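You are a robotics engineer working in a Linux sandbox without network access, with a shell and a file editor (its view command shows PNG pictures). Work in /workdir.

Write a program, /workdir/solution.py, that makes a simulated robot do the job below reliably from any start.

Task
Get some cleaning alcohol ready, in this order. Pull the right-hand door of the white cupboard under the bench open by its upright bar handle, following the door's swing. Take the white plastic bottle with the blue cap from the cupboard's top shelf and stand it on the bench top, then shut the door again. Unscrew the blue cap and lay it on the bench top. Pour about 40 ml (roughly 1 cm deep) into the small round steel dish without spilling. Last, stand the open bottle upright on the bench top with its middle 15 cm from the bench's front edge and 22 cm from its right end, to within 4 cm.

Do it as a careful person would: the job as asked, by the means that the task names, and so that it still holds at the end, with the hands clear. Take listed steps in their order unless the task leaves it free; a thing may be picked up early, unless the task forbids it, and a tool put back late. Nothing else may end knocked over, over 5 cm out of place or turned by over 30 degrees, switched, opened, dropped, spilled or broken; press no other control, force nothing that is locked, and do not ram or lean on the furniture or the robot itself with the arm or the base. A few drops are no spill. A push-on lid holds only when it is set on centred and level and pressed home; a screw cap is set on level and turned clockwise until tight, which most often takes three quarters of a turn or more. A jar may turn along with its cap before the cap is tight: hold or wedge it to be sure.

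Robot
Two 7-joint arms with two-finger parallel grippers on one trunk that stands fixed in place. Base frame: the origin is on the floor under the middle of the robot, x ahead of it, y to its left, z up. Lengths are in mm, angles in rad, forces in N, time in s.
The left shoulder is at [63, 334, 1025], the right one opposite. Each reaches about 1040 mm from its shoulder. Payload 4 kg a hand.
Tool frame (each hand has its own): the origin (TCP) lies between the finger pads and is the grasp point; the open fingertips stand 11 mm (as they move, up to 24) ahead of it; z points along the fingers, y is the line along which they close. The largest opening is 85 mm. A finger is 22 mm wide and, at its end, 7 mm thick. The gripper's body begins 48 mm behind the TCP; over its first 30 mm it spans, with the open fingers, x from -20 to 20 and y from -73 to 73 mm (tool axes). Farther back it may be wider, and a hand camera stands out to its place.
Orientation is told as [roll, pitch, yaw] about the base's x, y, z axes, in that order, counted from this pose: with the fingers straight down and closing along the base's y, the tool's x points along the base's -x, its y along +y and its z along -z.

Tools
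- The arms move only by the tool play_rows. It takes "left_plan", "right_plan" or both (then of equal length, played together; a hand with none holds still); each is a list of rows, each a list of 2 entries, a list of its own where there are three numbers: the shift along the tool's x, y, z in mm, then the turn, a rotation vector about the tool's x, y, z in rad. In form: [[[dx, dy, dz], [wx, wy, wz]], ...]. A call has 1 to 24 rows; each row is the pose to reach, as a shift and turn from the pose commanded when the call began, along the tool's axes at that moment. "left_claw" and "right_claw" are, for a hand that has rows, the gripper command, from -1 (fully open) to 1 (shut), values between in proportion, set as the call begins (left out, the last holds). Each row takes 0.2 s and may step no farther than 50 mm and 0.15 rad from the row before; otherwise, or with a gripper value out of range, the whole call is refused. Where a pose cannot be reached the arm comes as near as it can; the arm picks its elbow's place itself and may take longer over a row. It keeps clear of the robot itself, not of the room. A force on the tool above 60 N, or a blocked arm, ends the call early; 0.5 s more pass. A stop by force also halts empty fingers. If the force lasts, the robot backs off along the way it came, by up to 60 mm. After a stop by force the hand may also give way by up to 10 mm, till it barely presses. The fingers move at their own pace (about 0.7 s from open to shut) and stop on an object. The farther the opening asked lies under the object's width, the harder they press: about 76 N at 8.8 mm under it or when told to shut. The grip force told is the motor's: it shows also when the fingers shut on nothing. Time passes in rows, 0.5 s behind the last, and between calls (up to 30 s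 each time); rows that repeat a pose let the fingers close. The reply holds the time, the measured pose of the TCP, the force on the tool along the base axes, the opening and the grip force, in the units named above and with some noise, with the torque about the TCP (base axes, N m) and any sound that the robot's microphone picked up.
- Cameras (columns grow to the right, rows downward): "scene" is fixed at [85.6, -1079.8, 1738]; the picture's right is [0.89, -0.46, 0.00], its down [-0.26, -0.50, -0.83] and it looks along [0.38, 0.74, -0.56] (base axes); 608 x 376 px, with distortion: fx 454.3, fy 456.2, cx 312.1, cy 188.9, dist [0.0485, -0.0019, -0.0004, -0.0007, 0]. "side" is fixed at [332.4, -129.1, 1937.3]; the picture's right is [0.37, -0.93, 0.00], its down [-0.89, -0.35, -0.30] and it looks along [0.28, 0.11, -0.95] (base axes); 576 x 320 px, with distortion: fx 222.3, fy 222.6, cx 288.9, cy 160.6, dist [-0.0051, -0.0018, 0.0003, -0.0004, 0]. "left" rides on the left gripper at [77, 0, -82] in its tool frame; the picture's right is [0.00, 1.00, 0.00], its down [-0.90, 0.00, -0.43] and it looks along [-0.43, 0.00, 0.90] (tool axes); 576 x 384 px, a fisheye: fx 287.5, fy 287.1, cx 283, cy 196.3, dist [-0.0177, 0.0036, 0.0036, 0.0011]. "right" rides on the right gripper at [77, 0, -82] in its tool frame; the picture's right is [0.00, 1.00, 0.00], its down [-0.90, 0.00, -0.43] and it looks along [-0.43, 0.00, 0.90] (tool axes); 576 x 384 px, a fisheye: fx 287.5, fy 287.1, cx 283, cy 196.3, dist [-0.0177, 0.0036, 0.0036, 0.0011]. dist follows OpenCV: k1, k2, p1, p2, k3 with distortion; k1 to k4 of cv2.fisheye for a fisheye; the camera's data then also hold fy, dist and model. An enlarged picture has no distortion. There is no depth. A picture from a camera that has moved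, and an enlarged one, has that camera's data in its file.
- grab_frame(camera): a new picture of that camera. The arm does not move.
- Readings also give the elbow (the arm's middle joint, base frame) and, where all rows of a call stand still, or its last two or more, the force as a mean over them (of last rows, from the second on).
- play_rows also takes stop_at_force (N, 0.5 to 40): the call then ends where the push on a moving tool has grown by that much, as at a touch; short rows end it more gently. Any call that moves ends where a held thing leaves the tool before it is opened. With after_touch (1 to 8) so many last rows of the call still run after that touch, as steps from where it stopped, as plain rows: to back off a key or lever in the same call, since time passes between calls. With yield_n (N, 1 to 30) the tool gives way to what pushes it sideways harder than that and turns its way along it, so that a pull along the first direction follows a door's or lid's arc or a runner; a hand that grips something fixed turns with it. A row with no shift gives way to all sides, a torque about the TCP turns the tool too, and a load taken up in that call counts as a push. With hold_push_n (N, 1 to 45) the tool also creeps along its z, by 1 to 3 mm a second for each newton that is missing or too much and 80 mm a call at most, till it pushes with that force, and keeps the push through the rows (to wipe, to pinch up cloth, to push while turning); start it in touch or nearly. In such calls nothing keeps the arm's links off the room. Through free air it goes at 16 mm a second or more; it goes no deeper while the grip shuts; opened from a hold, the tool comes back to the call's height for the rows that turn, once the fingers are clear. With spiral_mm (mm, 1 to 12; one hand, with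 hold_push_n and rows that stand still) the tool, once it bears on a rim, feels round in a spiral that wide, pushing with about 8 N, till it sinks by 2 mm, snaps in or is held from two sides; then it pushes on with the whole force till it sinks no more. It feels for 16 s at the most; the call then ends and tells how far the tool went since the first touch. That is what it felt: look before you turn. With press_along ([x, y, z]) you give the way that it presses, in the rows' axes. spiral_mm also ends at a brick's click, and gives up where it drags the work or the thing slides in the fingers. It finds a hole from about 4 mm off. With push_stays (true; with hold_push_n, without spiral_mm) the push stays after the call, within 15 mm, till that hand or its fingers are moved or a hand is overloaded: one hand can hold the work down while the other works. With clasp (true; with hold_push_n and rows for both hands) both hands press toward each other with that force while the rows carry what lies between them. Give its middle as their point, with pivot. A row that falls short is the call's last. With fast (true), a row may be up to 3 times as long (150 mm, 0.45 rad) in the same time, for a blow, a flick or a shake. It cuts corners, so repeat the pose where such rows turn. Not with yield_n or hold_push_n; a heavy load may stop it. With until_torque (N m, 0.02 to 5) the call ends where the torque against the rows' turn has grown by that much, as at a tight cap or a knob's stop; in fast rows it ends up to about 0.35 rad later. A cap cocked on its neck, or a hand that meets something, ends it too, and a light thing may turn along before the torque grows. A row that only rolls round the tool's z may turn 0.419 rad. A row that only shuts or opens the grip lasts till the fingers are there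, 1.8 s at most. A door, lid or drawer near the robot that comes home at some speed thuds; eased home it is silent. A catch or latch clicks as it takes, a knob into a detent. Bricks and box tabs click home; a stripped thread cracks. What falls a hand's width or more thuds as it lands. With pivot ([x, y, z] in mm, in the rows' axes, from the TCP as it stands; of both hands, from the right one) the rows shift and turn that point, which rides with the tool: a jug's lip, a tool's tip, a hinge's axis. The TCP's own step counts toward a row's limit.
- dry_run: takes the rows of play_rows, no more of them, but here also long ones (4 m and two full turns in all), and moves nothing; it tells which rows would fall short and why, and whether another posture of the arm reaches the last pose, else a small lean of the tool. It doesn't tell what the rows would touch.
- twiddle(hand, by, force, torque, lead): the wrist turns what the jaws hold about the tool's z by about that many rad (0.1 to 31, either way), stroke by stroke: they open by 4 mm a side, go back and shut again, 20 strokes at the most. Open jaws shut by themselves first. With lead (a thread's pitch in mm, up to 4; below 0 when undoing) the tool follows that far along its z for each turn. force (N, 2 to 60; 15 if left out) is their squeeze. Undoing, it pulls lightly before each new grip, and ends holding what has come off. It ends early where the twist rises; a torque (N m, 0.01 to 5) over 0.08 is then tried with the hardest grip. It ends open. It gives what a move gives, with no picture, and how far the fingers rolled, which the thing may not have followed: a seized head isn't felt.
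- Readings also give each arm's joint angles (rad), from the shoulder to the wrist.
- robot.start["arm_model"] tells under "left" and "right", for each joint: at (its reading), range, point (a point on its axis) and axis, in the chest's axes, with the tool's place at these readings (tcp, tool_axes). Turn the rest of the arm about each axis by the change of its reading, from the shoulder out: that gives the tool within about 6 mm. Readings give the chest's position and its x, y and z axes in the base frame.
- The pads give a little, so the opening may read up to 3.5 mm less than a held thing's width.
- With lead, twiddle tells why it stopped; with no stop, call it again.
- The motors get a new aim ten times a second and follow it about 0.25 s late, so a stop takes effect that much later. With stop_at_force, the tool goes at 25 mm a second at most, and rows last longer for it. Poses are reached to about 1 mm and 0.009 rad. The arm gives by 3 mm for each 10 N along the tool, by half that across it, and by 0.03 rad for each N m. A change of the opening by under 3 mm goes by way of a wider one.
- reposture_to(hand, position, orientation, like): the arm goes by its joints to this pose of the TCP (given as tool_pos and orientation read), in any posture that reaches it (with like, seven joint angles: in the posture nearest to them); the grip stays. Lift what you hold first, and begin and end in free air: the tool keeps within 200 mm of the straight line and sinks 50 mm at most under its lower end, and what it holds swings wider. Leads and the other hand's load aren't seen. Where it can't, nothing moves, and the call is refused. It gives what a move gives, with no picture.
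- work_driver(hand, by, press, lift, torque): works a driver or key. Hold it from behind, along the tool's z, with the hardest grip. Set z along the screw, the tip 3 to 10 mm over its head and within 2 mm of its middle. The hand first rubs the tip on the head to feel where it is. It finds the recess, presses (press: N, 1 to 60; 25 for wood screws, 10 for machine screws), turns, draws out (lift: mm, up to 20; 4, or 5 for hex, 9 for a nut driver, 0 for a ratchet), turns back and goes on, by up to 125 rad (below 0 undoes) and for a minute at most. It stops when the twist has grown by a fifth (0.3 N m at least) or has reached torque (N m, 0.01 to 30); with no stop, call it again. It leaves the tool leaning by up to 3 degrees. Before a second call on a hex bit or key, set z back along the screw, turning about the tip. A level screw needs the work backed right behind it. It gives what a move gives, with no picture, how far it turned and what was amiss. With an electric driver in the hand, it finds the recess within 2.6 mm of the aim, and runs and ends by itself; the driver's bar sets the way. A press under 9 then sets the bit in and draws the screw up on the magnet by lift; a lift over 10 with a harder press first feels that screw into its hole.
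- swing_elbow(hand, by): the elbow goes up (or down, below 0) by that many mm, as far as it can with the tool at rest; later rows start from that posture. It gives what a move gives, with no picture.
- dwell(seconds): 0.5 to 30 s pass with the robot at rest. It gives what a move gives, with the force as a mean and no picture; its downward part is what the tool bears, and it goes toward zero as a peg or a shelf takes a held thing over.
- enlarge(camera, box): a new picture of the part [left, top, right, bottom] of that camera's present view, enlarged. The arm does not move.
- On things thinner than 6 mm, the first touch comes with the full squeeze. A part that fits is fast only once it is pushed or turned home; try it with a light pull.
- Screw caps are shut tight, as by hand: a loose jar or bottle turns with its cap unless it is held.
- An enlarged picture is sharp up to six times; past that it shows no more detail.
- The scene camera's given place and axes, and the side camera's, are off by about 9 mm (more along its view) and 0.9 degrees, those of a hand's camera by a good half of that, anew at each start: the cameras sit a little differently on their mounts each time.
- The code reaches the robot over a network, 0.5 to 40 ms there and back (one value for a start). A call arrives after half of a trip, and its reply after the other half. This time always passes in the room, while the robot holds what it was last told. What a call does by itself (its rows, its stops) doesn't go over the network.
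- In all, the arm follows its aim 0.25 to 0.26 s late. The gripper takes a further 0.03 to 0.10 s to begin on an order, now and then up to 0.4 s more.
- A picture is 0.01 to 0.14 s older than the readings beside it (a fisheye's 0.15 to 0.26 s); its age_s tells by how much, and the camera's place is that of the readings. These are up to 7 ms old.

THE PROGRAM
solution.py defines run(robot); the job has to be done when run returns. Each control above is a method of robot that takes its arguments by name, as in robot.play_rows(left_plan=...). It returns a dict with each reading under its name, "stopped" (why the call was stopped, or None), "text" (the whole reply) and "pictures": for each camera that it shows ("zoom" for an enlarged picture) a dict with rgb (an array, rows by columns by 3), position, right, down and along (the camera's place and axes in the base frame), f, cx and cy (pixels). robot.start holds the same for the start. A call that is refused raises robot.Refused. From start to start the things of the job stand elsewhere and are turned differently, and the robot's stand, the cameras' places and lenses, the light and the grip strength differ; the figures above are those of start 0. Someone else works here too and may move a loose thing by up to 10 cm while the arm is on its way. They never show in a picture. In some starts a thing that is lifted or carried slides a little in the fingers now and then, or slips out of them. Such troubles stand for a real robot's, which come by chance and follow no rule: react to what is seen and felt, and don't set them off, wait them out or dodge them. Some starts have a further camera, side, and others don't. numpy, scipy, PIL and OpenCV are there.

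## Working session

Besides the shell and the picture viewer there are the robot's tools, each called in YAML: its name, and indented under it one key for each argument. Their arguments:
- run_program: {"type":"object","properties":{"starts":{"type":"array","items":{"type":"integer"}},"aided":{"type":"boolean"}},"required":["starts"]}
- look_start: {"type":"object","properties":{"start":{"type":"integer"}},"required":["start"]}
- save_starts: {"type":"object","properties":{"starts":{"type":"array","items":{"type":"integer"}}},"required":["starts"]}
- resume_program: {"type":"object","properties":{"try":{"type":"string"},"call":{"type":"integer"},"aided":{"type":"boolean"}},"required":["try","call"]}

Start 0 reads:
t: 0.0
left_tool_pos: [361.4, 104.6, 1183.0]
left_orientation: [0.0, 0.0, 0.0]
left_contact_force: [0.3, 0.3, -0.5]
left_ft_torque: [0.0, 0.0, 0.01]
left_width: 85.3
left_grip_force: 0.0
left_joint angles: [0.674, 0.157, 0.045, 1.246, -0.007, 1.738, 2.51]
left_elbow: [116.5, 293.5, 1439.8]
right_tool_pos: [327.9, -184.4, 1183.0]
right_orientation: [0.0, 0.0, 0.0]
right_contact_force: [0.0, -0.1, -0.2]
right_ft_torque: [0.02, 0.02, 0.01]
right_width: 85.1
right_grip_force: 0.0
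right_joint angles: [0.497, -0.014, 0.003, 1.435, 0.0, 1.721, 2.648]
right_elbow: [58.1, -338.1, 1448.2]
chest position: [0.0, 0.1, 1024.7]
chest axes: [[1.0, 0.0, 0.0], [0.0, 1.0, 0.0], [0.0, 0.0, 1.0]]
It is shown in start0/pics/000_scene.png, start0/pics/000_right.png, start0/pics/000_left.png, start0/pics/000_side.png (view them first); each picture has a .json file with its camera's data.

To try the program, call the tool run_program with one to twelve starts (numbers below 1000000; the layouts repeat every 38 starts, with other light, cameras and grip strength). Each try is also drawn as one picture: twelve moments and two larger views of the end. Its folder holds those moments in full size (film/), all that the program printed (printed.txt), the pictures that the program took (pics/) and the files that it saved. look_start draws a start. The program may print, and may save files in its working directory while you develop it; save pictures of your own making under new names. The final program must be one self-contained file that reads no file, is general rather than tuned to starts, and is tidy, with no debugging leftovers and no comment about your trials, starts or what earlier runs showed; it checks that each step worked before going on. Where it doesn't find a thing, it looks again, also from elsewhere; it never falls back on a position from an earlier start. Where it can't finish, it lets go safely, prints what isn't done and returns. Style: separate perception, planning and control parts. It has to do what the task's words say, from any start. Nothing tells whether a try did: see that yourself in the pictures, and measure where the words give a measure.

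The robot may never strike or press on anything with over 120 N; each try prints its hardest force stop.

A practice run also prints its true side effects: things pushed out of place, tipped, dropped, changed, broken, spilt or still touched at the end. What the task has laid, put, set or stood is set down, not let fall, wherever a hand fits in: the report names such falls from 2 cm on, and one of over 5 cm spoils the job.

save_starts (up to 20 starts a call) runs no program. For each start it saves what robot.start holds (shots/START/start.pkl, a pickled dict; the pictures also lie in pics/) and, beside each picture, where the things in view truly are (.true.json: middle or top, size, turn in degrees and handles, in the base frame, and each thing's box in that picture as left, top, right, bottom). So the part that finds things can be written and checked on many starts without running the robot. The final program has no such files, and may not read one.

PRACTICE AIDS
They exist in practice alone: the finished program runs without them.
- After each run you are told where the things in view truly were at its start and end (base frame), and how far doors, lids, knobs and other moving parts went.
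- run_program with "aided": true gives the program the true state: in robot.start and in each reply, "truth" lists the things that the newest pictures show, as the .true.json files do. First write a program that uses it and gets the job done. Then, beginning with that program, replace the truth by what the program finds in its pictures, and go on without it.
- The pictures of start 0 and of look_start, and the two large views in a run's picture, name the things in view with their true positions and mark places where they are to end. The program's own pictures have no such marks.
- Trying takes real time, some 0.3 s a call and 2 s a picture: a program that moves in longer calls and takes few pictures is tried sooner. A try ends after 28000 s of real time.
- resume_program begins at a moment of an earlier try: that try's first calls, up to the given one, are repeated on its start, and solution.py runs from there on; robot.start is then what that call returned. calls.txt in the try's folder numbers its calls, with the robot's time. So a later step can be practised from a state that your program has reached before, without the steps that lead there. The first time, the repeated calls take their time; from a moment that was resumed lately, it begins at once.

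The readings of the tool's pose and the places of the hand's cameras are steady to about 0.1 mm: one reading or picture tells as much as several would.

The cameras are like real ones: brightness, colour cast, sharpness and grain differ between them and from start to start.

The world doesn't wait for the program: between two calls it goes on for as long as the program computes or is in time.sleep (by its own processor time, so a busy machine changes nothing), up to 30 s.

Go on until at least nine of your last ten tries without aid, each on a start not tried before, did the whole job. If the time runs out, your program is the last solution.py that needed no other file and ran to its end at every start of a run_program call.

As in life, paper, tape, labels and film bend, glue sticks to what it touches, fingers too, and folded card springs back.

```bash
cd /workdir && ls -laR . | head -50 && cat start0/pics/*.json | head -150; nproc; free -g; python3 -c "import cv2, scipy, numpy; print(cv2.__version__, scipy.__version__, numpy.__version__)"; pip list 2>/dev/null
```

```text
.:
total 16
drwxr-xr-x  4 agent agent 4096 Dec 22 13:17 .
drwxr-xr-x 22 root  root  4096 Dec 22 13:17 ..
drwxr-xr-x  2 agent agent 4096 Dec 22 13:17 pics
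drwxr-xr-x  3 agent agent 4096 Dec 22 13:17 start0

./pics:
total 8
drwxr-xr-x 2 agent agent 4096 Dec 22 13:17 .
drwxr-xr-x 4 agent agent 4096 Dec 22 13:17 ..

./start0:
total 12
drwxr-xr-x 3 agent agent 4096 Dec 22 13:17 .
drwxr-xr-x 4 agent agent 4096 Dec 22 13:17 ..
drwxr-xr-x 2 agent agent 4096 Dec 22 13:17 pics

./start0/pics:
total 1196
drwxr-xr-x 2 agent agent   4096 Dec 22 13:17 .
drwxr-xr-x 3 agent agent   4096 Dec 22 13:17 ..
-rw-r--r-- 1 agent agent    271 Jan  1  1970 000_left.json
-rw-r--r-- 1 agent agent 307860 Jan  1  1970 000_left.png
-rw-r--r-- 1 agent agent    271 Jan  1  1970 000_right.json
-rw-r--r-- 1 agent agent 256880 Jan  1  1970 000_right.png
-rw-r--r-- 1 agent agent    276 Jan  1  1970 000_scene.json
-rw-r--r-- 1 agent agent 337094 Jan  1  1970 000_scene.png
-rw-r--r-- 1 agent agent    274 Jan  1  1970 000_side.json
-rw-r--r-- 1 agent agent 290622 Jan  1  1970 000_side.png
{"position": [283.7, 104.3, 1264.7], "right": [-0.0004, 1.0, -0.0007], "down": [0.9026, 0.0007, 0.4305], "along": [0.4305, -0.0006, -0.9026], "f": 287.5, "cx": 283.0, "cy": 196.3, "fy": 287.1, "dist": [-0.0177, 0.0036, 0.0036, 0.0011], "model": "fisheye", "age_s": 0.208}{"position": [250.0, -184.9, 1264.6], "right": [-0.0003, 1.0, -0.0011], "down": [0.9025, 0.0008, 0.4307], "along": [0.4307, -0.0008, -0.9025], "f": 287.5, "cx": 283.0, "cy": 196.3, "fy": 287.1, "dist": [-0.0177, 0.0036, 0.0036, 0.0011], "model": "fisheye", "age_s": 0.23}{"position": [85.6, -1079.8, 1738.0], "right": [0.889, -0.4579, 0.0], "down": [-0.2551, -0.4953, -0.8304], "along": [0.3802, 0.7382, -0.5572], "f": 454.3, "cx": 312.1, "cy": 188.9, "fy": 456.2, "dist": [0.0485, -0.0019, -0.0004, -0.0007, 0], "model": "radial", "age_s": 0.036}{"position": [332.4, -129.1, 1937.3], "right": [0.3666, -0.9304, 0.0],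 "down": [-0.8866, -0.3493, -0.3031], "along": [0.282, 0.1111, -0.953], "f": 222.3, "cx": 288.9, "cy": 160.6, "fy": 222.6, "dist": [-0.0051, -0.0018, 0.0003, -0.0004, 0], "model": "radial", "age_s": 0.03}2
               total        used        free      shared  buff/cache   available
Mem:               3           0           3           0           0           3
Swap:              0           0           0
4.12.0 1.16.1 2.3.5
```

View /workdir/start0/pics/000_scene.png

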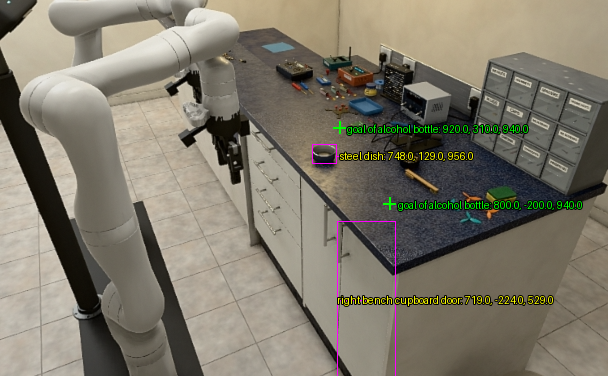

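View /workdir/start0/pics/000_right.png

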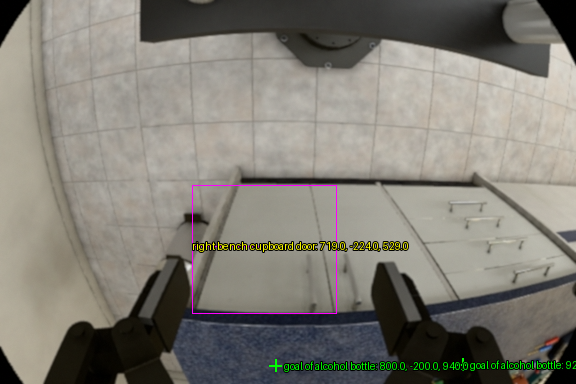

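View /workdir/start0/pics/000_left.png

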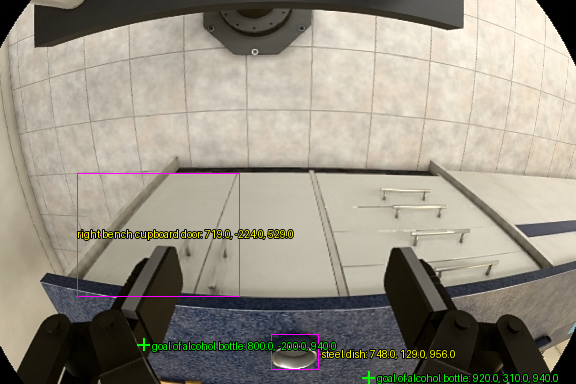

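View /workdir/start0/pics/000_side.png

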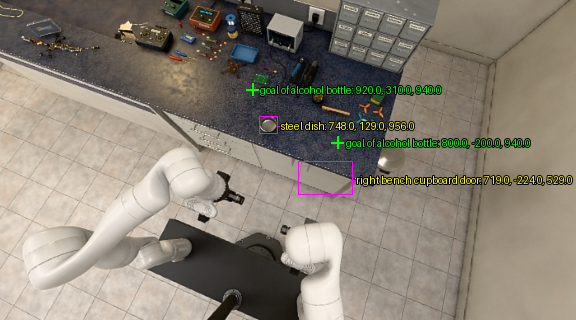

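save_starts:
  starts: [0,1,2,3,4,5,6,7,8,9,10,11,12,13,14,15,16,17,18,19]

```text
shots/0: start.pkl, pics/000_scene.true.json, pics/000_right.true.json, pics/000_left.true.json, pics/000_side.true.json
shots/1: start.pkl, pics/000_scene.true.json, pics/000_right.true.json, pics/000_left.true.json, pics/000_side.true.json
shots/2: start.pkl, pics/000_scene.true.json, pics/000_right.true.json, pics/000_left.true.json, pics/000_side.true.json
shots/3: start.pkl, pics/000_scene.true.json, pics/000_right.true.json, pics/000_left.true.json, pics/000_side.true.json
shots/4: start.pkl, pics/000_scene.true.json, pics/000_right.true.json, pics/000_left.true.json, pics/000_side.true.json
shots/5: start.pkl, pics/000_scene.true.json, pics/000_right.true.json, pics/000_left.true.json, pics/000_side.true.json
shots/6: start.pkl, pics/000_scene.true.json, pics/000_right.true.json, pics/000_left.true.json, pics/000_side.true.json
shots/7: start.pkl, pics/000_scene.true.json, pics/000_right.true.json, pics/000_left.true.json, pics/000_side.true.json
shots/8: start.pkl, pics/000_scene.true.json, pics/000_right.true.json, pics/000_left.true.json, pics/000_side.true.json
shots/9: start.pkl, pics/000_scene.true.json, pics/000_right.true.json, pics/000_left.true.json, pics/000_side.true.json
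shots/10: start.pkl, pics/000_scene.true.json, pics/000_right.true.json, pics/000_left.true.json, pics/000_side.true.json
shots/11: start.pkl, pics/000_scene.true.json, pics/000_right.true.json, pics/000_left.true.json, pics/000_side.true.json
shots/12: start.pkl, pics/000_scene.true.json, pics/000_right.true.json, pics/000_left.true.json, pics/000_side.true.json
shots/13: start.pkl, pics/000_scene.true.json, pics/000_right.true.json, pics/000_left.true.json, pics/000_side.true.json
shots/14: start.pkl, pics/000_scene.true.json, pics/000_right.true.json, pics/000_left.true.json, pics/000_side.true.json
shots/15: start.pkl, pics/000_scene.true.json, pics/000_right.true.json, pics/000_left.true.json, pics/000_side.true.json
shots/16: start.pkl, pics/000_scene.true.json, pics/000_right.true.json, pics/000_left.true.json, pics/000_side.true.json
shots/17: start.pkl, pics/000_scene.true.json, pics/000_right.true.json, pics/000_left.true.json, pics/000_side.true.json
shots/18: start.pkl, pics/000_scene.true.json, pics/000_right.true.json, pics/000_left.true.json, pics/000_side.true.json
shots/19: start.pkl, pics/000_scene.true.json, pics/000_right.true.json, pics/000_left.true.json, pics/000_side.true.json
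```

```bash
cd /workdir && cat shots/0/pics/000_scene.true.json; echo; cat shots/0/pics/000_left.true.json; echo; python3 -c "
import pickle, numpy as np, pprint
s=pickle.load(open('shots/0/start.pkl','rb'))
for k,v in s.items():
    if k=='pictures':
        for c,p in v.items():
            print(c,{a:(b.shape if hasattr(b,'shape') and a=='rgb' else b) for a,b in p.items()})
    else: print(k, repr(v))
"
for i in $(seq 0 19); do echo $i; python3 -c "
import json
for t in json.load(open('shots/$i/pics/000_scene.true.json')): print('  ',t)
"; done
```

```text
{"time_s": 0.0, "things": [{"name": "right bench cupboard door", "centre": [719.0, -224.0, 529.0], "handles": [[672.0, -121.0, 782.0]], "moves": "turns", "axis": [0.0, 0.0, 1.0], "pivot": [710.0, -373.0, 527.0], "now": 0.0, "shut_open": [0.0, 108.0], "box": [337, 221, 395, 382]}, {"name": "repair bench", "top": [920.0, 310.0, 940.0], "size": [1360.0, 480.0], "yaw": -90.0}, {"name": "steel dish", "centre": [748.0, 129.0, 956.0], "size": [82.0, 80.0, 32.0], "yaw": -169.0, "tilt": 0, "foot_top_z": [940.0, 972.0], "box": [312, 144, 336, 163]}]}
{"time_s": 0.0, "things": [{"name": "right bench cupboard door", "centre": [719.0, -224.0, 529.0], "handles": [[672.0, -121.0, 782.0]], "moves": "turns", "axis": [0.0, 0.0, 1.0], "pivot": [710.0, -373.0, 527.0], "now": 0.0, "shut_open": [0.0, 108.0], "box": [77, 173, 239, 296]}, {"name": "repair bench", "top": [920.0, 310.0, 940.0], "size": [1360.0, 480.0], "yaw": -90.0}, {"name": "steel dish", "centre": [748.0, 129.0, 956.0], "size": [82.0, 80.0, 32.0], "yaw": -169.0, "tilt": 0, "foot_top_z": [940.0, 972.0], "box": [271, 334, 318, 369]}]}
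stopped None
text 't: 0.0\nleft_tool_pos: [361.4, 104.6, 1183.0]\nleft_orientation: [0.0, 0.0, 0.0]\nleft_contact_force: [0.3, 0.3, -0.5]\nleft_ft_torque: [0.0, 0.0, 0.01]\nleft_width: 85.3\nleft_grip_force: 0.0\nleft_joint angles: [0.674, 0.157, 0.045, 1.246, -0.007, 1.738, 2.51]\nleft_elbow: [116.5, 293.5, 1439.8]\nright_tool_pos: [327.9, -184.4, 1183.0]\nright_orientation: [0.0, 0.0, 0.0]\nright_contact_force: [0.0, -0.1, -0.2]\nright_ft_torque: [0.02, 0.02, 0.01]\nright_width: 85.1\nright_grip_force: 0.0\nright_joint angles: [0.497, -0.014, 0.003, 1.435, 0.0, 1.721, 2.648]\nright_elbow: [58.1, -338.1, 1448.2]\nchest position: [0.0, 0.1, 1024.7]\nchest axes: [[1.0, 0.0, 0.0], [0.0, 1.0, 0.0], [0.0, 0.0, 1.0]]'
t 0.0
left_tool_pos [361.4, 104.6, 1183.0]
left_orientation [0.0, 0.0, 0.0]
left_contact_force [0.3, 0.3, -0.5]
left_ft_torque [0.0, 0.0, 0.01]
left_width 85.3
left_grip_force 0.0
left_joint angles [0.674, 0.157, 0.045, 1.246, -0.007, 1.738, 2.51]
left_elbow [116.5, 293.5, 1439.8]
right_tool_pos [327.9, -184.4, 1183.0]
right_orientation [0.0, 0.0, 0.0]
right_contact_force [0.0, -0.1, -0.2]
right_ft_torque [0.02, 0.02, 0.01]
right_width 85.1
right_grip_force 0.0
right_joint angles [0.497, -0.014, 0.003, 1.435, 0.0, 1.721, 2.648]
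right_elbow [58.1, -338.1, 1448.2]
chest position [0.0, 0.1, 1024.7]
chest axes [[1.0, 0.0, 0.0], [0.0, 1.0, 0.0], [0.0, 0.0, 1.0]]
scene {'position': array([   85.6, -1079.8,  1738. ]), 'right': array([ 0.889 , -0.4579,  0.    ]), 'down': array([-0.2551, -0.4953, -0.8304]), 'along': array([ 0.3802,  0.7382, -0.5572]), 'f': 454.3, 'cx': 312.1, 'cy': 188.9, 'fy': 456.2, 'dist': array([ 0.0485, -0.0019, -0.0004, -0.0007,  0.    ]), 'model': 'radial', 'age_s': 0.036, 'rgb': (376, 608, 3)}
right {'position': array([ 250. , -184.9, 1264.6]), 'right': array([-3.0e-04,  1.0e+00, -1.1e-03]), 'down': array([9.025e-01, 8.000e-04, 4.307e-01]), 'along': array([ 4.307e-01, -8.000e-04, -9.025e-01]), 'f': 287.5, 'cx': 283.0, 'cy': 196.3, 'fy': 287.1, 'dist': array([-0.0177,  0.0036,  0.0036,  0.0011]), 'model': 'fisheye', 'age_s': 0.23, 'rgb': (384, 576, 3)}
left {'position': array([ 283.7,  104.3, 1264.7]), 'right': array([-4.e-04,  1.e+00, -7.e-04]), 'down': array([9.026e-01, 7.000e-04, 4.305e-01]), 'along': array([ 4.305e-01, -6.000e-04, -9.026e-01]), 'f': 287.5, 'cx': 283.0, 'cy': 196.3, 'fy': 287.1, 'dist': array([-0.0177,  0.0036,  0.0036,  0.0011]), 'model': 'fisheye', 'age_s': 0.208, 'rgb': (384, 576, 3)}
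side {'position': array([ 332.4, -129.1, 1937.3]), 'right': array([ 0.3666, -0.9304,  0.    ]), 'down': array([-0.8866, -0.3493, -0.3031]), 'along': array([ 0.282 ,  0.1111, -0.953 ]), 'f': 222.3, 'cx': 288.9, 'cy': 160.6, 'fy': 222.6, 'dist': array([-0.0051, -0.0018,  0.0003, -0.0004,  0.    ]), 'model': 'radial', 'age_s': 0.03, 'rgb': (320, 576, 3)}
arm_model {'left': {'at': [0.67422, 0.15725, 0.04503, 1.24686, -0.00716, 1.73765, 2.51048], 'range': [[-3.05433, 3.05433], [-2.19911, 2.19911], [-3.05433, 3.05433], [0.03491, 2.53073], [-3.05433, 3.05433], [-2.04204, 2.04204], [-3.05433, 3.05433]], 'point': [[60.0, 330.0, -128.4], [63.4, 334.2, 0.0], [93.1, 318.6, 207.8], [115.0, 292.9, 415.5], [277.2, 166.5, 450.1], [361.5, 104.7, 467.7], [361.4, 104.6, 300.2]], 'axis': [[0.0, 0.0, -1.0], [0.6243, 0.7812, 0.0], [0.1223, -0.0977, 0.9877], [0.589, 0.8081, 0.007], [0.7962, -0.5818, 0.1661], [0.59, 0.8074, 0.0], [0.0, 0.0001, -1.0]], 'slides': [False, False, False, False, False, False, False], 'tcp': [361.4, 104.6, 158.2], 'tool_axes': [[-1.0, 0.0, 0.0], [0.0, 1.0, 0.0001], [0.0, 0.0001, -1.0]]}, 'right': {'at': [0.49655, -0.01466, 0.00349, 1.43536, 0.0, 1.72072, 2.64854], 'range': [[-3.05433, 3.05433], [-2.19911, 2.19911], [-3.05433, 3.05433], [0.03491, 2.53073], [-3.05433, 3.05433], [-2.04204, 2.04204], [-3.05433, 3.05433]], 'point': [[60.0, -330.0, -128.4], [62.6, -334.7, 0.0], [62.9, -341.8, 210.4], [57.2, -337.7, 420.7], [235.7, -234.5, 451.9], [327.8, -184.8, 467.7], [327.8, -184.6, 300.3]], 'axis': [[0.0, 0.0, 1.0], [-0.4764, 0.8792, 0.0], [0.0129, 0.007, -0.9999], [-0.4734, 0.8809, 0.0001], [-0.871, -0.468, -0.1495], [-0.4734, 0.8809, 0.0001], [-0.0001, -0.0001, 1.0]], 'slides': [False, False, False, False, False, False, False], 'tcp': [327.8, -184.6, 158.2], 'tool_axes':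 [[-1.0, 0.0, -0.0001], [0.0, 1.0, 0.0001], [0.0001, 0.0001, -1.0]]}}
0
   time_s
   things
1
   time_s
   things
2
   time_s
   things
3
   time_s
   things
4
   time_s
   things
5
   time_s
   things
6
   time_s
   things
7
   time_s
   things
8
   time_s
   things
9
   time_s
   things
10
   time_s
   things
11
   time_s
   things
12
   time_s
   things
13
   time_s
   things
14
   time_s
   things
15
   time_s
   things
16
   time_s
   things
17
   time_s
   things
18
   time_s
   things
19
   time_s
   things
```

```bash
cd /workdir && cat > /tmp/s.py <<'E'
import json,pickle,sys,glob
for i in sorted(int(p.split('/')[1]) for p in glob.glob('shots/*')):
    s=pickle.load(open(f'shots/{i}/start.pkl','rb'))
    T={}
    for c in s['pictures']:
        for t in json.load(open(f'shots/{i}/pics/000_{c}.true.json'))['things']: T[t['name']]=t
    print(i,list(s['pictures']),s['left_tool_pos'],s['right_tool_pos'],s['left_orientation'],s['right_orientation'], s['chest position'])
    for n,t in T.items():
        print('    ',{k:v for k,v in t.items() if k not in('box','moves','axis','shut_open','tilt')})
E
python3 /tmp/s.py
```

```text
0 ['scene', 'right', 'left', 'side'] [361.4, 104.6, 1183.0] [327.9, -184.4, 1183.0] [0.0, 0.0, 0.0] [0.0, 0.0, 0.0] [0.0, 0.1, 1024.7]
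     {'name': 'right bench cupboard door', 'centre': [719.0, -224.0, 529.0], 'handles': [[672.0, -121.0, 782.0]], 'pivot': [710.0, -373.0, 527.0], 'now': 0.0}
     {'name': 'repair bench', 'top': [920.0, 310.0, 940.0], 'size': [1360.0, 480.0], 'yaw': -90.0}
     {'name': 'steel dish', 'centre': [748.0, 129.0, 956.0], 'size': [82.0, 80.0, 32.0], 'yaw': -169.0, 'foot_top_z': [940.0, 972.0]}
1 ['scene', 'right', 'left', 'side'] [360.8, 106.9, 1182.9] [336.6, -168.0, 1183.1] [0.0, 0.0, 0.0] [0.0, 0.0, 0.0] [0.1, 0.0, 1024.8]
     {'name': 'right bench cupboard door', 'centre': [769.0, -175.0, 529.0], 'handles': [[722.0, -72.0, 782.0]], 'pivot': [760.0, -324.0, 527.0], 'now': 0.0}
     {'name': 'repair bench', 'top': [970.0, 360.0, 940.0], 'size': [1360.0, 480.0], 'yaw': -90.0}
     {'name': 'steel dish', 'centre': [888.0, -56.0, 956.0], 'size': [82.0, 80.0, 32.0], 'yaw': -41.0, 'foot_top_z': [940.0, 972.0]}
2 ['scene', 'right', 'left', 'side'] [389.0, 245.8, 1183.0] [357.0, -118.2, 1211.8] [0.0, -0.002, 0.0] [0.0, 0.0, 0.0] [0.0, 0.0, 1024.8]
     {'name': 'right bench cupboard door', 'centre': [569.0, -25.0, 529.0], 'handles': [[522.0, 78.0, 782.0]], 'pivot': [560.0, -174.0, 527.0], 'now': 0.0}
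     {'name': 'repair bench', 'top': [770.0, 510.0, 940.0], 'size': [1360.0, 480.0], 'yaw': -90.0}
     {'name': 'steel dish', 'centre': [552.0, 345.0, 956.0], 'size': [82.0, 80.0, 32.0], 'yaw': 119.0, 'foot_top_z': [940.0, 972.0]}
3 ['scene', 'right', 'left', 'side'] [358.4, 114.1, 1183.0] [327.7, -184.8, 1183.0] [0.0, 0.0, 0.0] [0.0, 0.0, 0.0] [-0.1, -0.1, 1024.9]
     {'name': 'right bench cupboard door', 'centre': [669.0, -175.0, 529.0], 'handles': [[622.0, -72.0, 782.0]], 'pivot': [660.0, -324.0, 527.0], 'now': 0.0}
     {'name': 'repair bench', 'top': [870.0, 360.0, 940.0], 'size': [1360.0, 480.0], 'yaw': -90.0}
     {'name': 'steel dish', 'centre': [722.0, 108.0, 956.0], 'size': [82.0, 80.0, 32.0], 'yaw': -118.0, 'foot_top_z': [940.0, 972.0]}
4 ['scene', 'right', 'left', 'side'] [363.3, 97.1, 1182.9] [367.2, -276.9, 1182.9] [0.0, 0.0, 0.0] [0.0, 0.0, 0.0] [0.1, 0.2, 1024.8]
     {'name': 'right bench cupboard door', 'centre': [719.0, -225.0, 529.0], 'handles': [[672.0, -122.0, 782.0]], 'pivot': [710.0, -374.0, 527.0], 'now': 0.0}
     {'name': 'repair bench', 'top': [920.0, 310.0, 940.0], 'size': [1360.0, 480.0], 'yaw': -90.0}
     {'name': 'steel dish', 'centre': [859.0, -105.0, 956.0], 'size': [82.0, 80.0, 32.0], 'yaw': 30.0, 'foot_top_z': [940.0, 972.0]}
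5 ['scene', 'right', 'left', 'side'] [349.2, 139.5, 1183.1] [325.0, -189.1, 1227.2] [0.0, 0.0, 0.0] [0.0, 0.0, 0.0] [0.0, 0.1, 1024.8]
     {'name': 'right bench cupboard door', 'centre': [669.0, -125.0, 529.0], 'handles': [[622.0, -22.0, 782.0]], 'pivot': [660.0, -274.0, 527.0], 'now': 0.0}
     {'name': 'repair bench', 'top': [870.0, 410.0, 940.0], 'size': [1360.0, 480.0], 'yaw': -90.0}
     {'name': 'steel dish', 'centre': [743.0, 133.0, 956.0], 'size': [82.0, 80.0, 32.0], 'yaw': 2.0, 'foot_top_z': [940.0, 972.0]}
6 ['scene', 'right', 'left', 'side'] [328.4, 432.9, 1183.0] [374.8, 30.1, 1204.5] [0.0, 0.0, 0.0] [0.0, 0.0, 0.0] [0.2, 0.1, 1025.0]
     {'name': 'right bench cupboard door', 'centre': [632.0, 385.0, 529.0], 'handles': [[526.0, 425.0, 782.0]], 'pivot': [731.0, 273.0, 527.0], 'now': 0.0}
     {'name': 'repair bench', 'top': [396.0, 905.0, 940.0], 'size': [1360.0, 480.0], 'yaw': -45.0}
     {'name': 'steel dish', 'centre': [542.0, 694.0, 956.0], 'size': [82.0, 80.0, 32.0], 'yaw': -107.0, 'foot_top_z': [940.0, 972.0]}
7 ['scene', 'right', 'left', 'side'] [351.7, 134.0, 1183.1] [326.1, -187.6, 1207.4] [0.0, 0.0, 0.0] [0.0, 0.0, 0.0] [-0.0, 0.0, 1024.9]
     {'name': 'right bench cupboard door', 'centre': [719.0, -175.0, 529.0], 'handles': [[672.0, -72.0, 782.0]], 'pivot': [710.0, -324.0, 527.0], 'now': 0.0}
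     {'name': 'repair bench', 'top': [920.0, 360.0, 940.0], 'size': [1360.0, 480.0], 'yaw': -90.0}
     {'name': 'steel dish', 'centre': [700.0, -50.0, 956.0], 'size': [82.0, 80.0, 32.0], 'yaw': 59.0, 'foot_top_z': [940.0, 972.0]}
8 ['scene', 'right', 'left', 'side'] [458.6, 31.6, 1183.0] [290.6, -238.7, 1244.1] [0.0, 0.0, 0.0] [0.0, 0.0, 0.0] [0.1, -0.2, 1024.7]
     {'name': 'right bench cupboard door', 'centre': [569.0, -225.0, 529.0], 'handles': [[522.0, -122.0, 782.0]], 'pivot': [560.0, -374.0, 527.0], 'now': 0.0}
     {'name': 'repair bench', 'top': [770.0, 310.0, 940.0], 'size': [1360.0, 480.0], 'yaw': -90.0}
     {'name': 'steel dish', 'centre': [637.0, -102.0, 956.0], 'size': [82.0, 80.0, 32.0], 'yaw': -56.0, 'foot_top_z': [940.0, 972.0]}
     {'name': 'brass tip cleaner', 'centre': [830.0, -45.0, 957.0], 'size': [66.0, 64.0, 35.0], 'yaw': -90.0, 'foot_top_z': [940.0, 975.0]}
     {'name': 'board brush', 'centre': [794.0, -152.0, 948.0], 'size': [140.0, 14.0, 17.0], 'yaw': -86.0, 'foot_top_z': [940.0, 957.0]}
9 ['scene', 'right', 'left', 'side'] [360.6, 107.5, 1214.3] [328.0, -184.3, 1183.1] [0.0, 0.0, 0.0] [0.0, 0.0, 0.0] [-0.1, 0.0, 1024.9]
     {'name': 'right bench cupboard door', 'centre': [719.0, -225.0, 529.0], 'handles': [[672.0, -122.0, 782.0]], 'pivot': [710.0, -374.0, 527.0], 'now': 0.0}
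     {'name': 'repair bench', 'top': [920.0, 310.0, 940.0], 'size': [1360.0, 480.0], 'yaw': -90.0}
     {'name': 'steel dish', 'centre': [866.0, -30.0, 956.0], 'size': [82.0, 80.0, 32.0], 'yaw': 174.0, 'foot_top_z': [940.0, 972.0]}
10 ['scene', 'right', 'left', 'side'] [353.9, 127.5, 1224.5] [340.5, -159.7, 1182.9] [0.0, 0.0, 0.0] [0.0, 0.0, 0.0] [-0.0, -0.1, 1024.8]
     {'name': 'right bench cupboard door', 'centre': [619.0, -75.0, 529.0], 'handles': [[572.0, 28.0, 782.0]], 'pivot': [610.0, -224.0, 527.0], 'now': 0.0}
     {'name': 'repair bench', 'top': [820.0, 460.0, 940.0], 'size': [1360.0, 480.0], 'yaw': -90.0}
     {'name': 'steel dish', 'centre': [691.0, 166.0, 956.0], 'size': [82.0, 80.0, 32.0], 'yaw': 119.0, 'foot_top_z': [940.0, 972.0]}
11 ['scene', 'right', 'left', 'side'] [344.7, 150.8, 1183.0] [333.7, -173.7, 1206.7] [0.0, 0.0, 0.0] [0.0, 0.0, 0.0] [-0.0, -0.0, 1024.7]
     {'name': 'right bench cupboard door', 'centre': [669.0, -124.0, 529.0], 'handles': [[622.0, -21.0, 782.0]], 'pivot': [660.0, -273.0, 527.0], 'now': 0.0}
     {'name': 'repair bench', 'top': [870.0, 410.0, 940.0], 'size': [1360.0, 480.0], 'yaw': -90.0}
     {'name': 'steel dish', 'centre': [830.0, 217.0, 956.0], 'size': [82.0, 80.0, 32.0], 'yaw': -131.0, 'foot_top_z': [940.0, 972.0]}
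12 ['scene', 'right', 'left', 'side'] [367.6, 80.5, 1182.9] [374.1, -267.3, 1183.0] [0.0, 0.0, 0.0] [0.0, 0.0, 0.0] [-0.0, -0.1, 1024.8]
     {'name': 'right bench cupboard door', 'centre': [619.0, -175.0, 529.0], 'handles': [[572.0, -72.0, 782.0]], 'pivot': [610.0, -324.0, 527.0], 'now': 0.0}
     {'name': 'repair bench', 'top': [820.0, 360.0, 940.0], 'size': [1360.0, 480.0], 'yaw': -90.0}
     {'name': 'steel dish', 'centre': [704.0, 51.0, 956.0], 'size': [82.0, 80.0, 32.0], 'yaw': -68.0, 'foot_top_z': [940.0, 972.0]}
13 ['scene', 'right', 'left', 'side'] [370.9, 63.8, 1213.9] [394.7, -236.5, 1183.1] [0.0, 0.0, 0.0] [0.0, -0.001, -0.002] [-0.0, -0.1, 1024.8]
     {'name': 'right bench cupboard door', 'centre': [769.0, -175.0, 529.0], 'handles': [[722.0, -72.0, 782.0]], 'pivot': [760.0, -324.0, 527.0], 'now': 0.0}
     {'name': 'repair bench', 'top': [970.0, 360.0, 940.0], 'size': [1360.0, 480.0], 'yaw': -90.0}
     {'name': 'steel dish', 'centre': [874.0, -68.0, 956.0], 'size': [82.0, 80.0, 32.0], 'yaw': -93.0, 'foot_top_z': [940.0, 972.0]}
14 ['scene', 'right', 'left', 'side'] [356.2, 120.6, 1207.4] [346.5, -146.6, 1183.0] [0.0, 0.0, 0.0] [0.0, 0.0, 0.0] [0.1, -0.0, 1025.0]
     {'name': 'right bench cupboard door', 'centre': [669.0, -125.0, 529.0], 'handles': [[622.0, -22.0, 782.0]], 'pivot': [660.0, -274.0, 527.0], 'now': 0.0}
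     {'name': 'repair bench', 'top': [870.0, 410.0, 940.0], 'size': [1360.0, 480.0], 'yaw': -90.0}
     {'name': 'steel dish', 'centre': [700.0, 119.0, 956.0], 'size': [82.0, 80.0, 32.0], 'yaw': -35.0, 'foot_top_z': [940.0, 972.0]}
15 ['scene', 'right', 'left', 'side'] [347.6, 143.6, 1226.7] [340.6, -159.7, 1182.9] [0.0, 0.0, 0.0] [0.0, 0.0, 0.0] [0.0, 0.0, 1024.7]
     {'name': 'right bench cupboard door', 'centre': [619.0, -74.0, 529.0], 'handles': [[572.0, 29.0, 782.0]], 'pivot': [610.0, -223.0, 527.0], 'now': 0.0}
     {'name': 'repair bench', 'top': [820.0, 460.0, 940.0], 'size': [1360.0, 480.0], 'yaw': -90.0}
     {'name': 'steel dish', 'centre': [729.0, 324.0, 956.0], 'size': [82.0, 80.0, 32.0], 'yaw': 133.0, 'foot_top_z': [940.0, 972.0]}
16 ['scene', 'right', 'left', 'side'] [350.0, 137.5, 1182.7] [322.3, -194.0, 1221.5] [0.0, 0.0, 0.002] [0.0, 0.0, 0.0] [-0.1, 0.0, 1024.8]
     {'name': 'right bench cupboard door', 'centre': [669.0, -125.0, 529.0], 'handles': [[622.0, -22.0, 782.0]], 'pivot': [660.0, -274.0, 527.0], 'now': 0.0}
     {'name': 'repair bench', 'top': [870.0, 410.0, 940.0], 'size': [1360.0, 480.0], 'yaw': -90.0}
     {'name': 'steel dish', 'centre': [762.0, 132.0, 956.0], 'size': [82.0, 80.0, 32.0], 'yaw': 164.0, 'foot_top_z': [940.0, 972.0]}
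17 ['scene', 'right', 'left', 'side'] [363.8, 96.2, 1183.1] [386.3, -249.9, 1183.2] [0.0, 0.0, 0.0] [0.0, 0.0, 0.0] [-0.0, 0.1, 1024.7]
     {'name': 'right bench cupboard door', 'centre': [719.0, -224.0, 529.0], 'handles': [[672.0, -121.0, 782.0]], 'pivot': [710.0, -373.0, 527.0], 'now': 0.0}
     {'name': 'repair bench', 'top': [920.0, 310.0, 940.0], 'size': [1360.0, 480.0], 'yaw': -90.0}
     {'name': 'steel dish', 'centre': [826.0, -7.0, 956.0], 'size': [82.0, 80.0, 32.0], 'yaw': 76.0, 'foot_top_z': [940.0, 972.0]}
18 ['scene', 'right', 'left', 'side'] [344.1, 152.2, 1183.0] [340.4, -160.2, 1183.0] [0.0, 0.0, 0.0] [0.0, 0.0, 0.0] [-0.1, 0.1, 1024.6]
     {'name': 'right bench cupboard door', 'centre': [619.0, -75.0, 529.0], 'handles': [[572.0, 28.0, 782.0]], 'pivot': [610.0, -224.0, 527.0], 'now': 0.0}
     {'name': 'repair bench', 'top': [820.0, 460.0, 940.0], 'size': [1360.0, 480.0], 'yaw': -90.0}
     {'name': 'steel dish', 'centre': [648.0, 335.0, 956.0], 'size': [82.0, 80.0, 32.0], 'yaw': -154.0, 'foot_top_z': [940.0, 972.0]}
19 ['scene', 'right', 'left', 'side'] [352.6, 131.1, 1182.9] [395.0, -235.2, 1183.1] [0.0, 0.0, 0.0] [0.0, 0.0, 0.0] [0.1, 0.0, 1024.7]
     {'name': 'right bench cupboard door', 'centre': [669.0, -125.0, 529.0], 'handles': [[622.0, -22.0, 782.0]], 'pivot': [660.0, -274.0, 527.0], 'now': 0.0}
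     {'name': 'repair bench', 'top': [870.0, 410.0, 940.0], 'size': [1360.0, 480.0], 'yaw': -90.0}
     {'name': 'steel dish', 'centre': [698.0, 65.0, 956.0], 'size': [82.0, 80.0, 32.0], 'yaw': 101.0, 'foot_top_z': [940.0, 972.0]}
```

```bash
cd /workdir && mkdir -p work && cat > work/mont.py <<'E'
import sys, cv2, numpy as np
def mont(files, out, cols=3, w=608, h=384):
    ims=[]
    for f in files:
        im=cv2.imread(f) if isinstance(f,str) else f
        s=min(w/im.shape[1],h/im.shape[0])
        im=cv2.resize(im,None,fx=s,fy=s,interpolation=cv2.INTER_AREA if s<1 else cv2.INTER_CUBIC)
        c=np.zeros((h,w,3),np.uint8); c[:min(h,im.shape[0]),:min(w,im.shape[1])]=im[:h,:w]
        if isinstance(f,str): cv2.putText(c,f[-32:],(3,12),0,0.45,(0,255,255),1)
        ims.append(c)
    while len(ims)%cols: ims.append(np.zeros((h,w,3),np.uint8))
    cv2.imwrite(out,np.vstack([np.hstack(ims[i:i+cols]) for i in range(0,len(ims),cols)]))
if __name__=='__main__':
    mont(sys.argv[5:],sys.argv[1],int(sys.argv[2]),int(sys.argv[3]),int(sys.argv[4]))
E
python3 work/mont.py work/m.png 3 608 376 shots/{1,2,3,4,5,6,7,8,9}/pics/000_scene.png
```

```text
(no output)
```

View /workdir/work/m.png

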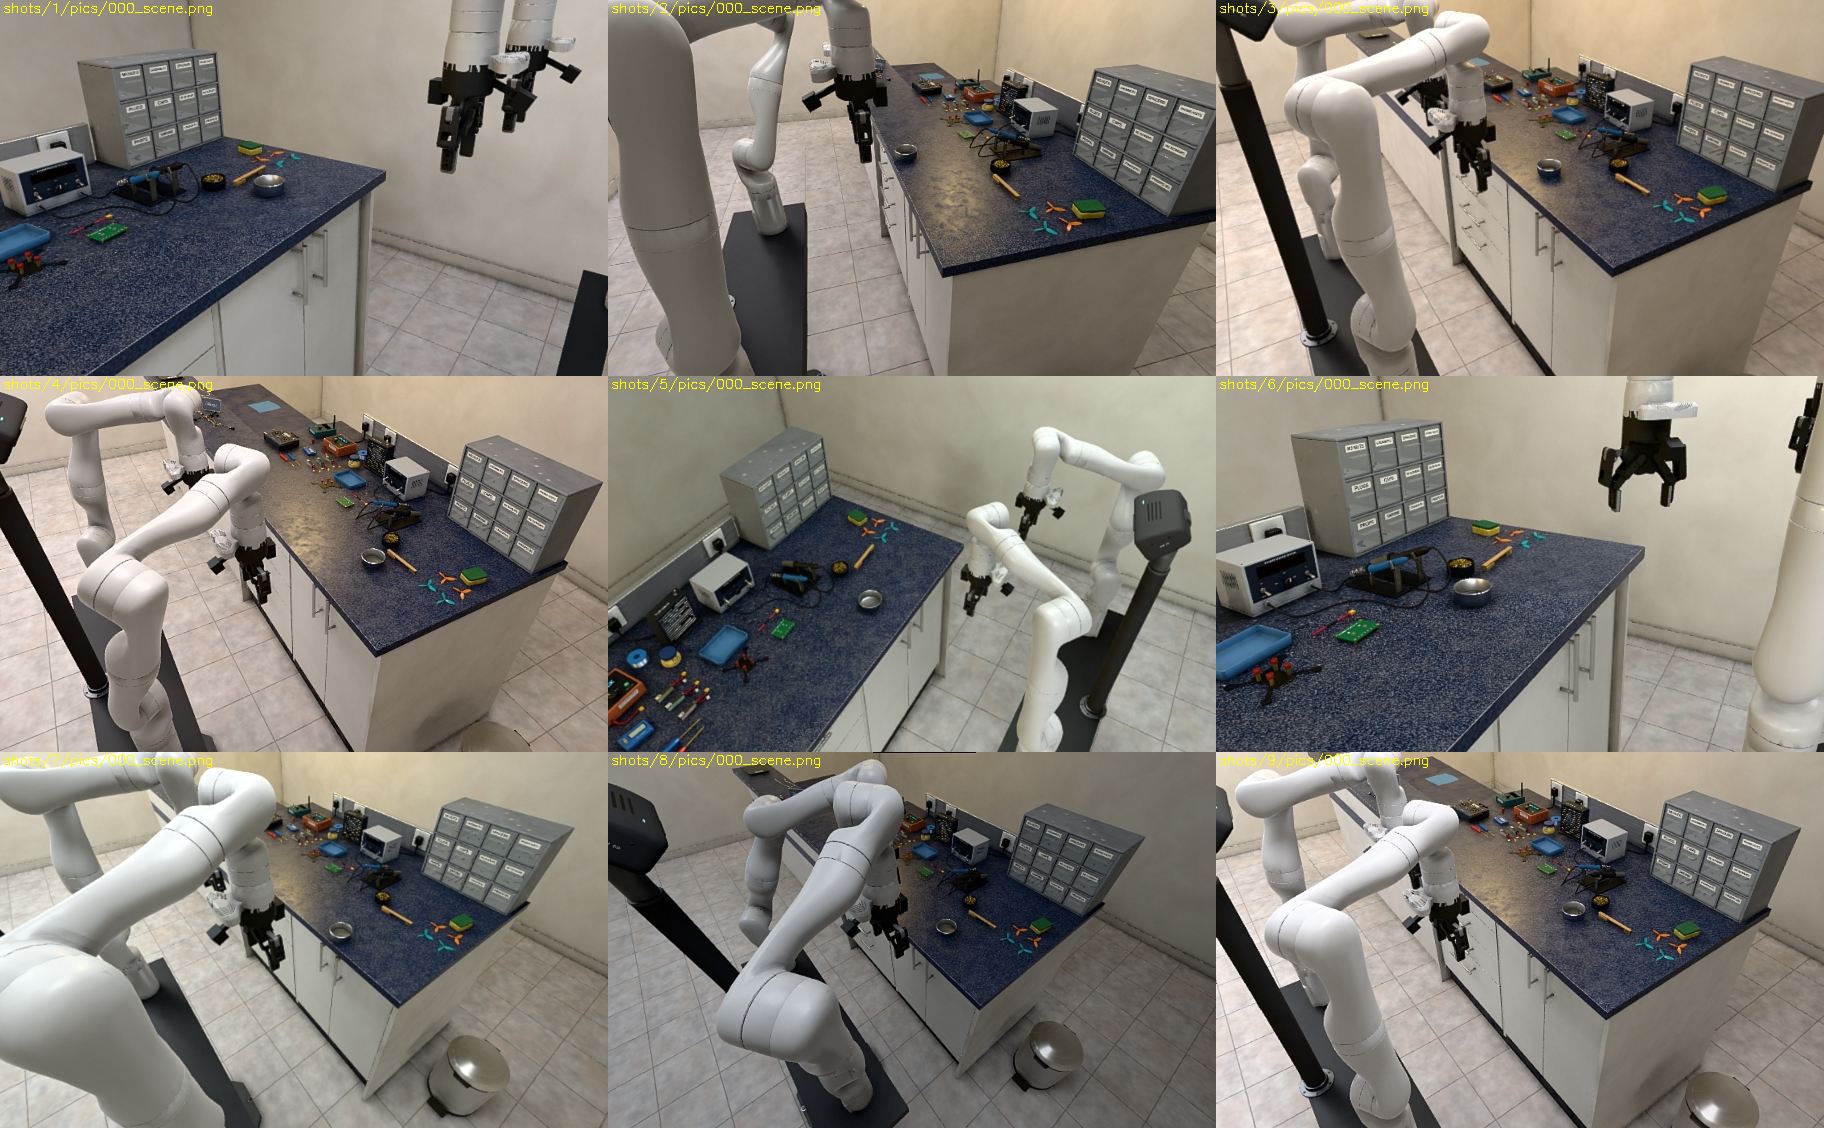

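save_starts:
  starts: [20,21,22,23,24,25,26,27,28,29,30,31,32,33,34,35,36,37,38,44]

```text
shots/20: start.pkl, pics/000_scene.true.json, pics/000_right.true.json, pics/000_left.true.json, pics/000_side.true.json
shots/21: start.pkl, pics/000_scene.true.json, pics/000_right.true.json, pics/000_left.true.json, pics/000_side.true.json
shots/22: start.pkl, pics/000_scene.true.json, pics/000_right.true.json, pics/000_left.true.json, pics/000_side.true.json
shots/23: start.pkl, pics/000_scene.true.json, pics/000_right.true.json, pics/000_left.true.json, pics/000_side.true.json
shots/24: start.pkl, pics/000_scene.true.json, pics/000_right.true.json, pics/000_left.true.json, pics/000_side.true.json
shots/25: start.pkl, pics/000_scene.true.json, pics/000_right.true.json, pics/000_left.true.json, pics/000_side.true.json
shots/26: start.pkl, pics/000_scene.true.json, pics/000_right.true.json, pics/000_left.true.json, pics/000_side.true.json
shots/27: start.pkl, pics/000_scene.true.json, pics/000_right.true.json, pics/000_left.true.json, pics/000_side.true.json
shots/28: start.pkl, pics/000_scene.true.json, pics/000_right.true.json, pics/000_left.true.json, pics/000_side.true.json
shots/29: start.pkl, pics/000_scene.true.json, pics/000_right.true.json, pics/000_left.true.json, pics/000_side.true.json
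shots/30: start.pkl, pics/000_scene.true.json, pics/000_right.true.json, pics/000_left.true.json, pics/000_side.true.json
shots/31: start.pkl, pics/000_scene.true.json, pics/000_right.true.json, pics/000_left.true.json, pics/000_side.true.json
shots/32: start.pkl, pics/000_scene.true.json, pics/000_right.true.json, pics/000_left.true.json, pics/000_side.true.json
shots/33: start.pkl, pics/000_scene.true.json, pics/000_right.true.json, pics/000_left.true.json, pics/000_side.true.json
shots/34: start.pkl, pics/000_scene.true.json, pics/000_right.true.json, pics/000_left.true.json, pics/000_side.true.json
shots/35: start.pkl, pics/000_scene.true.json, pics/000_right.true.json, pics/000_left.true.json, pics/000_side.true.json
shots/36: start.pkl, pics/000_scene.true.json, pics/000_right.true.json, pics/000_left.true.json, pics/000_side.true.json
shots/37: start.pkl, pics/000_scene.true.json, pics/000_right.true.json, pics/000_left.true.json, pics/000_side.true.json
shots/38: start.pkl, pics/000_scene.true.json, pics/000_right.true.json, pics/000_left.true.json, pics/000_side.true.json
shots/44: start.pkl, pics/000_scene.true.json, pics/000_right.true.json, pics/000_left.true.json, pics/000_side.true.json
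```

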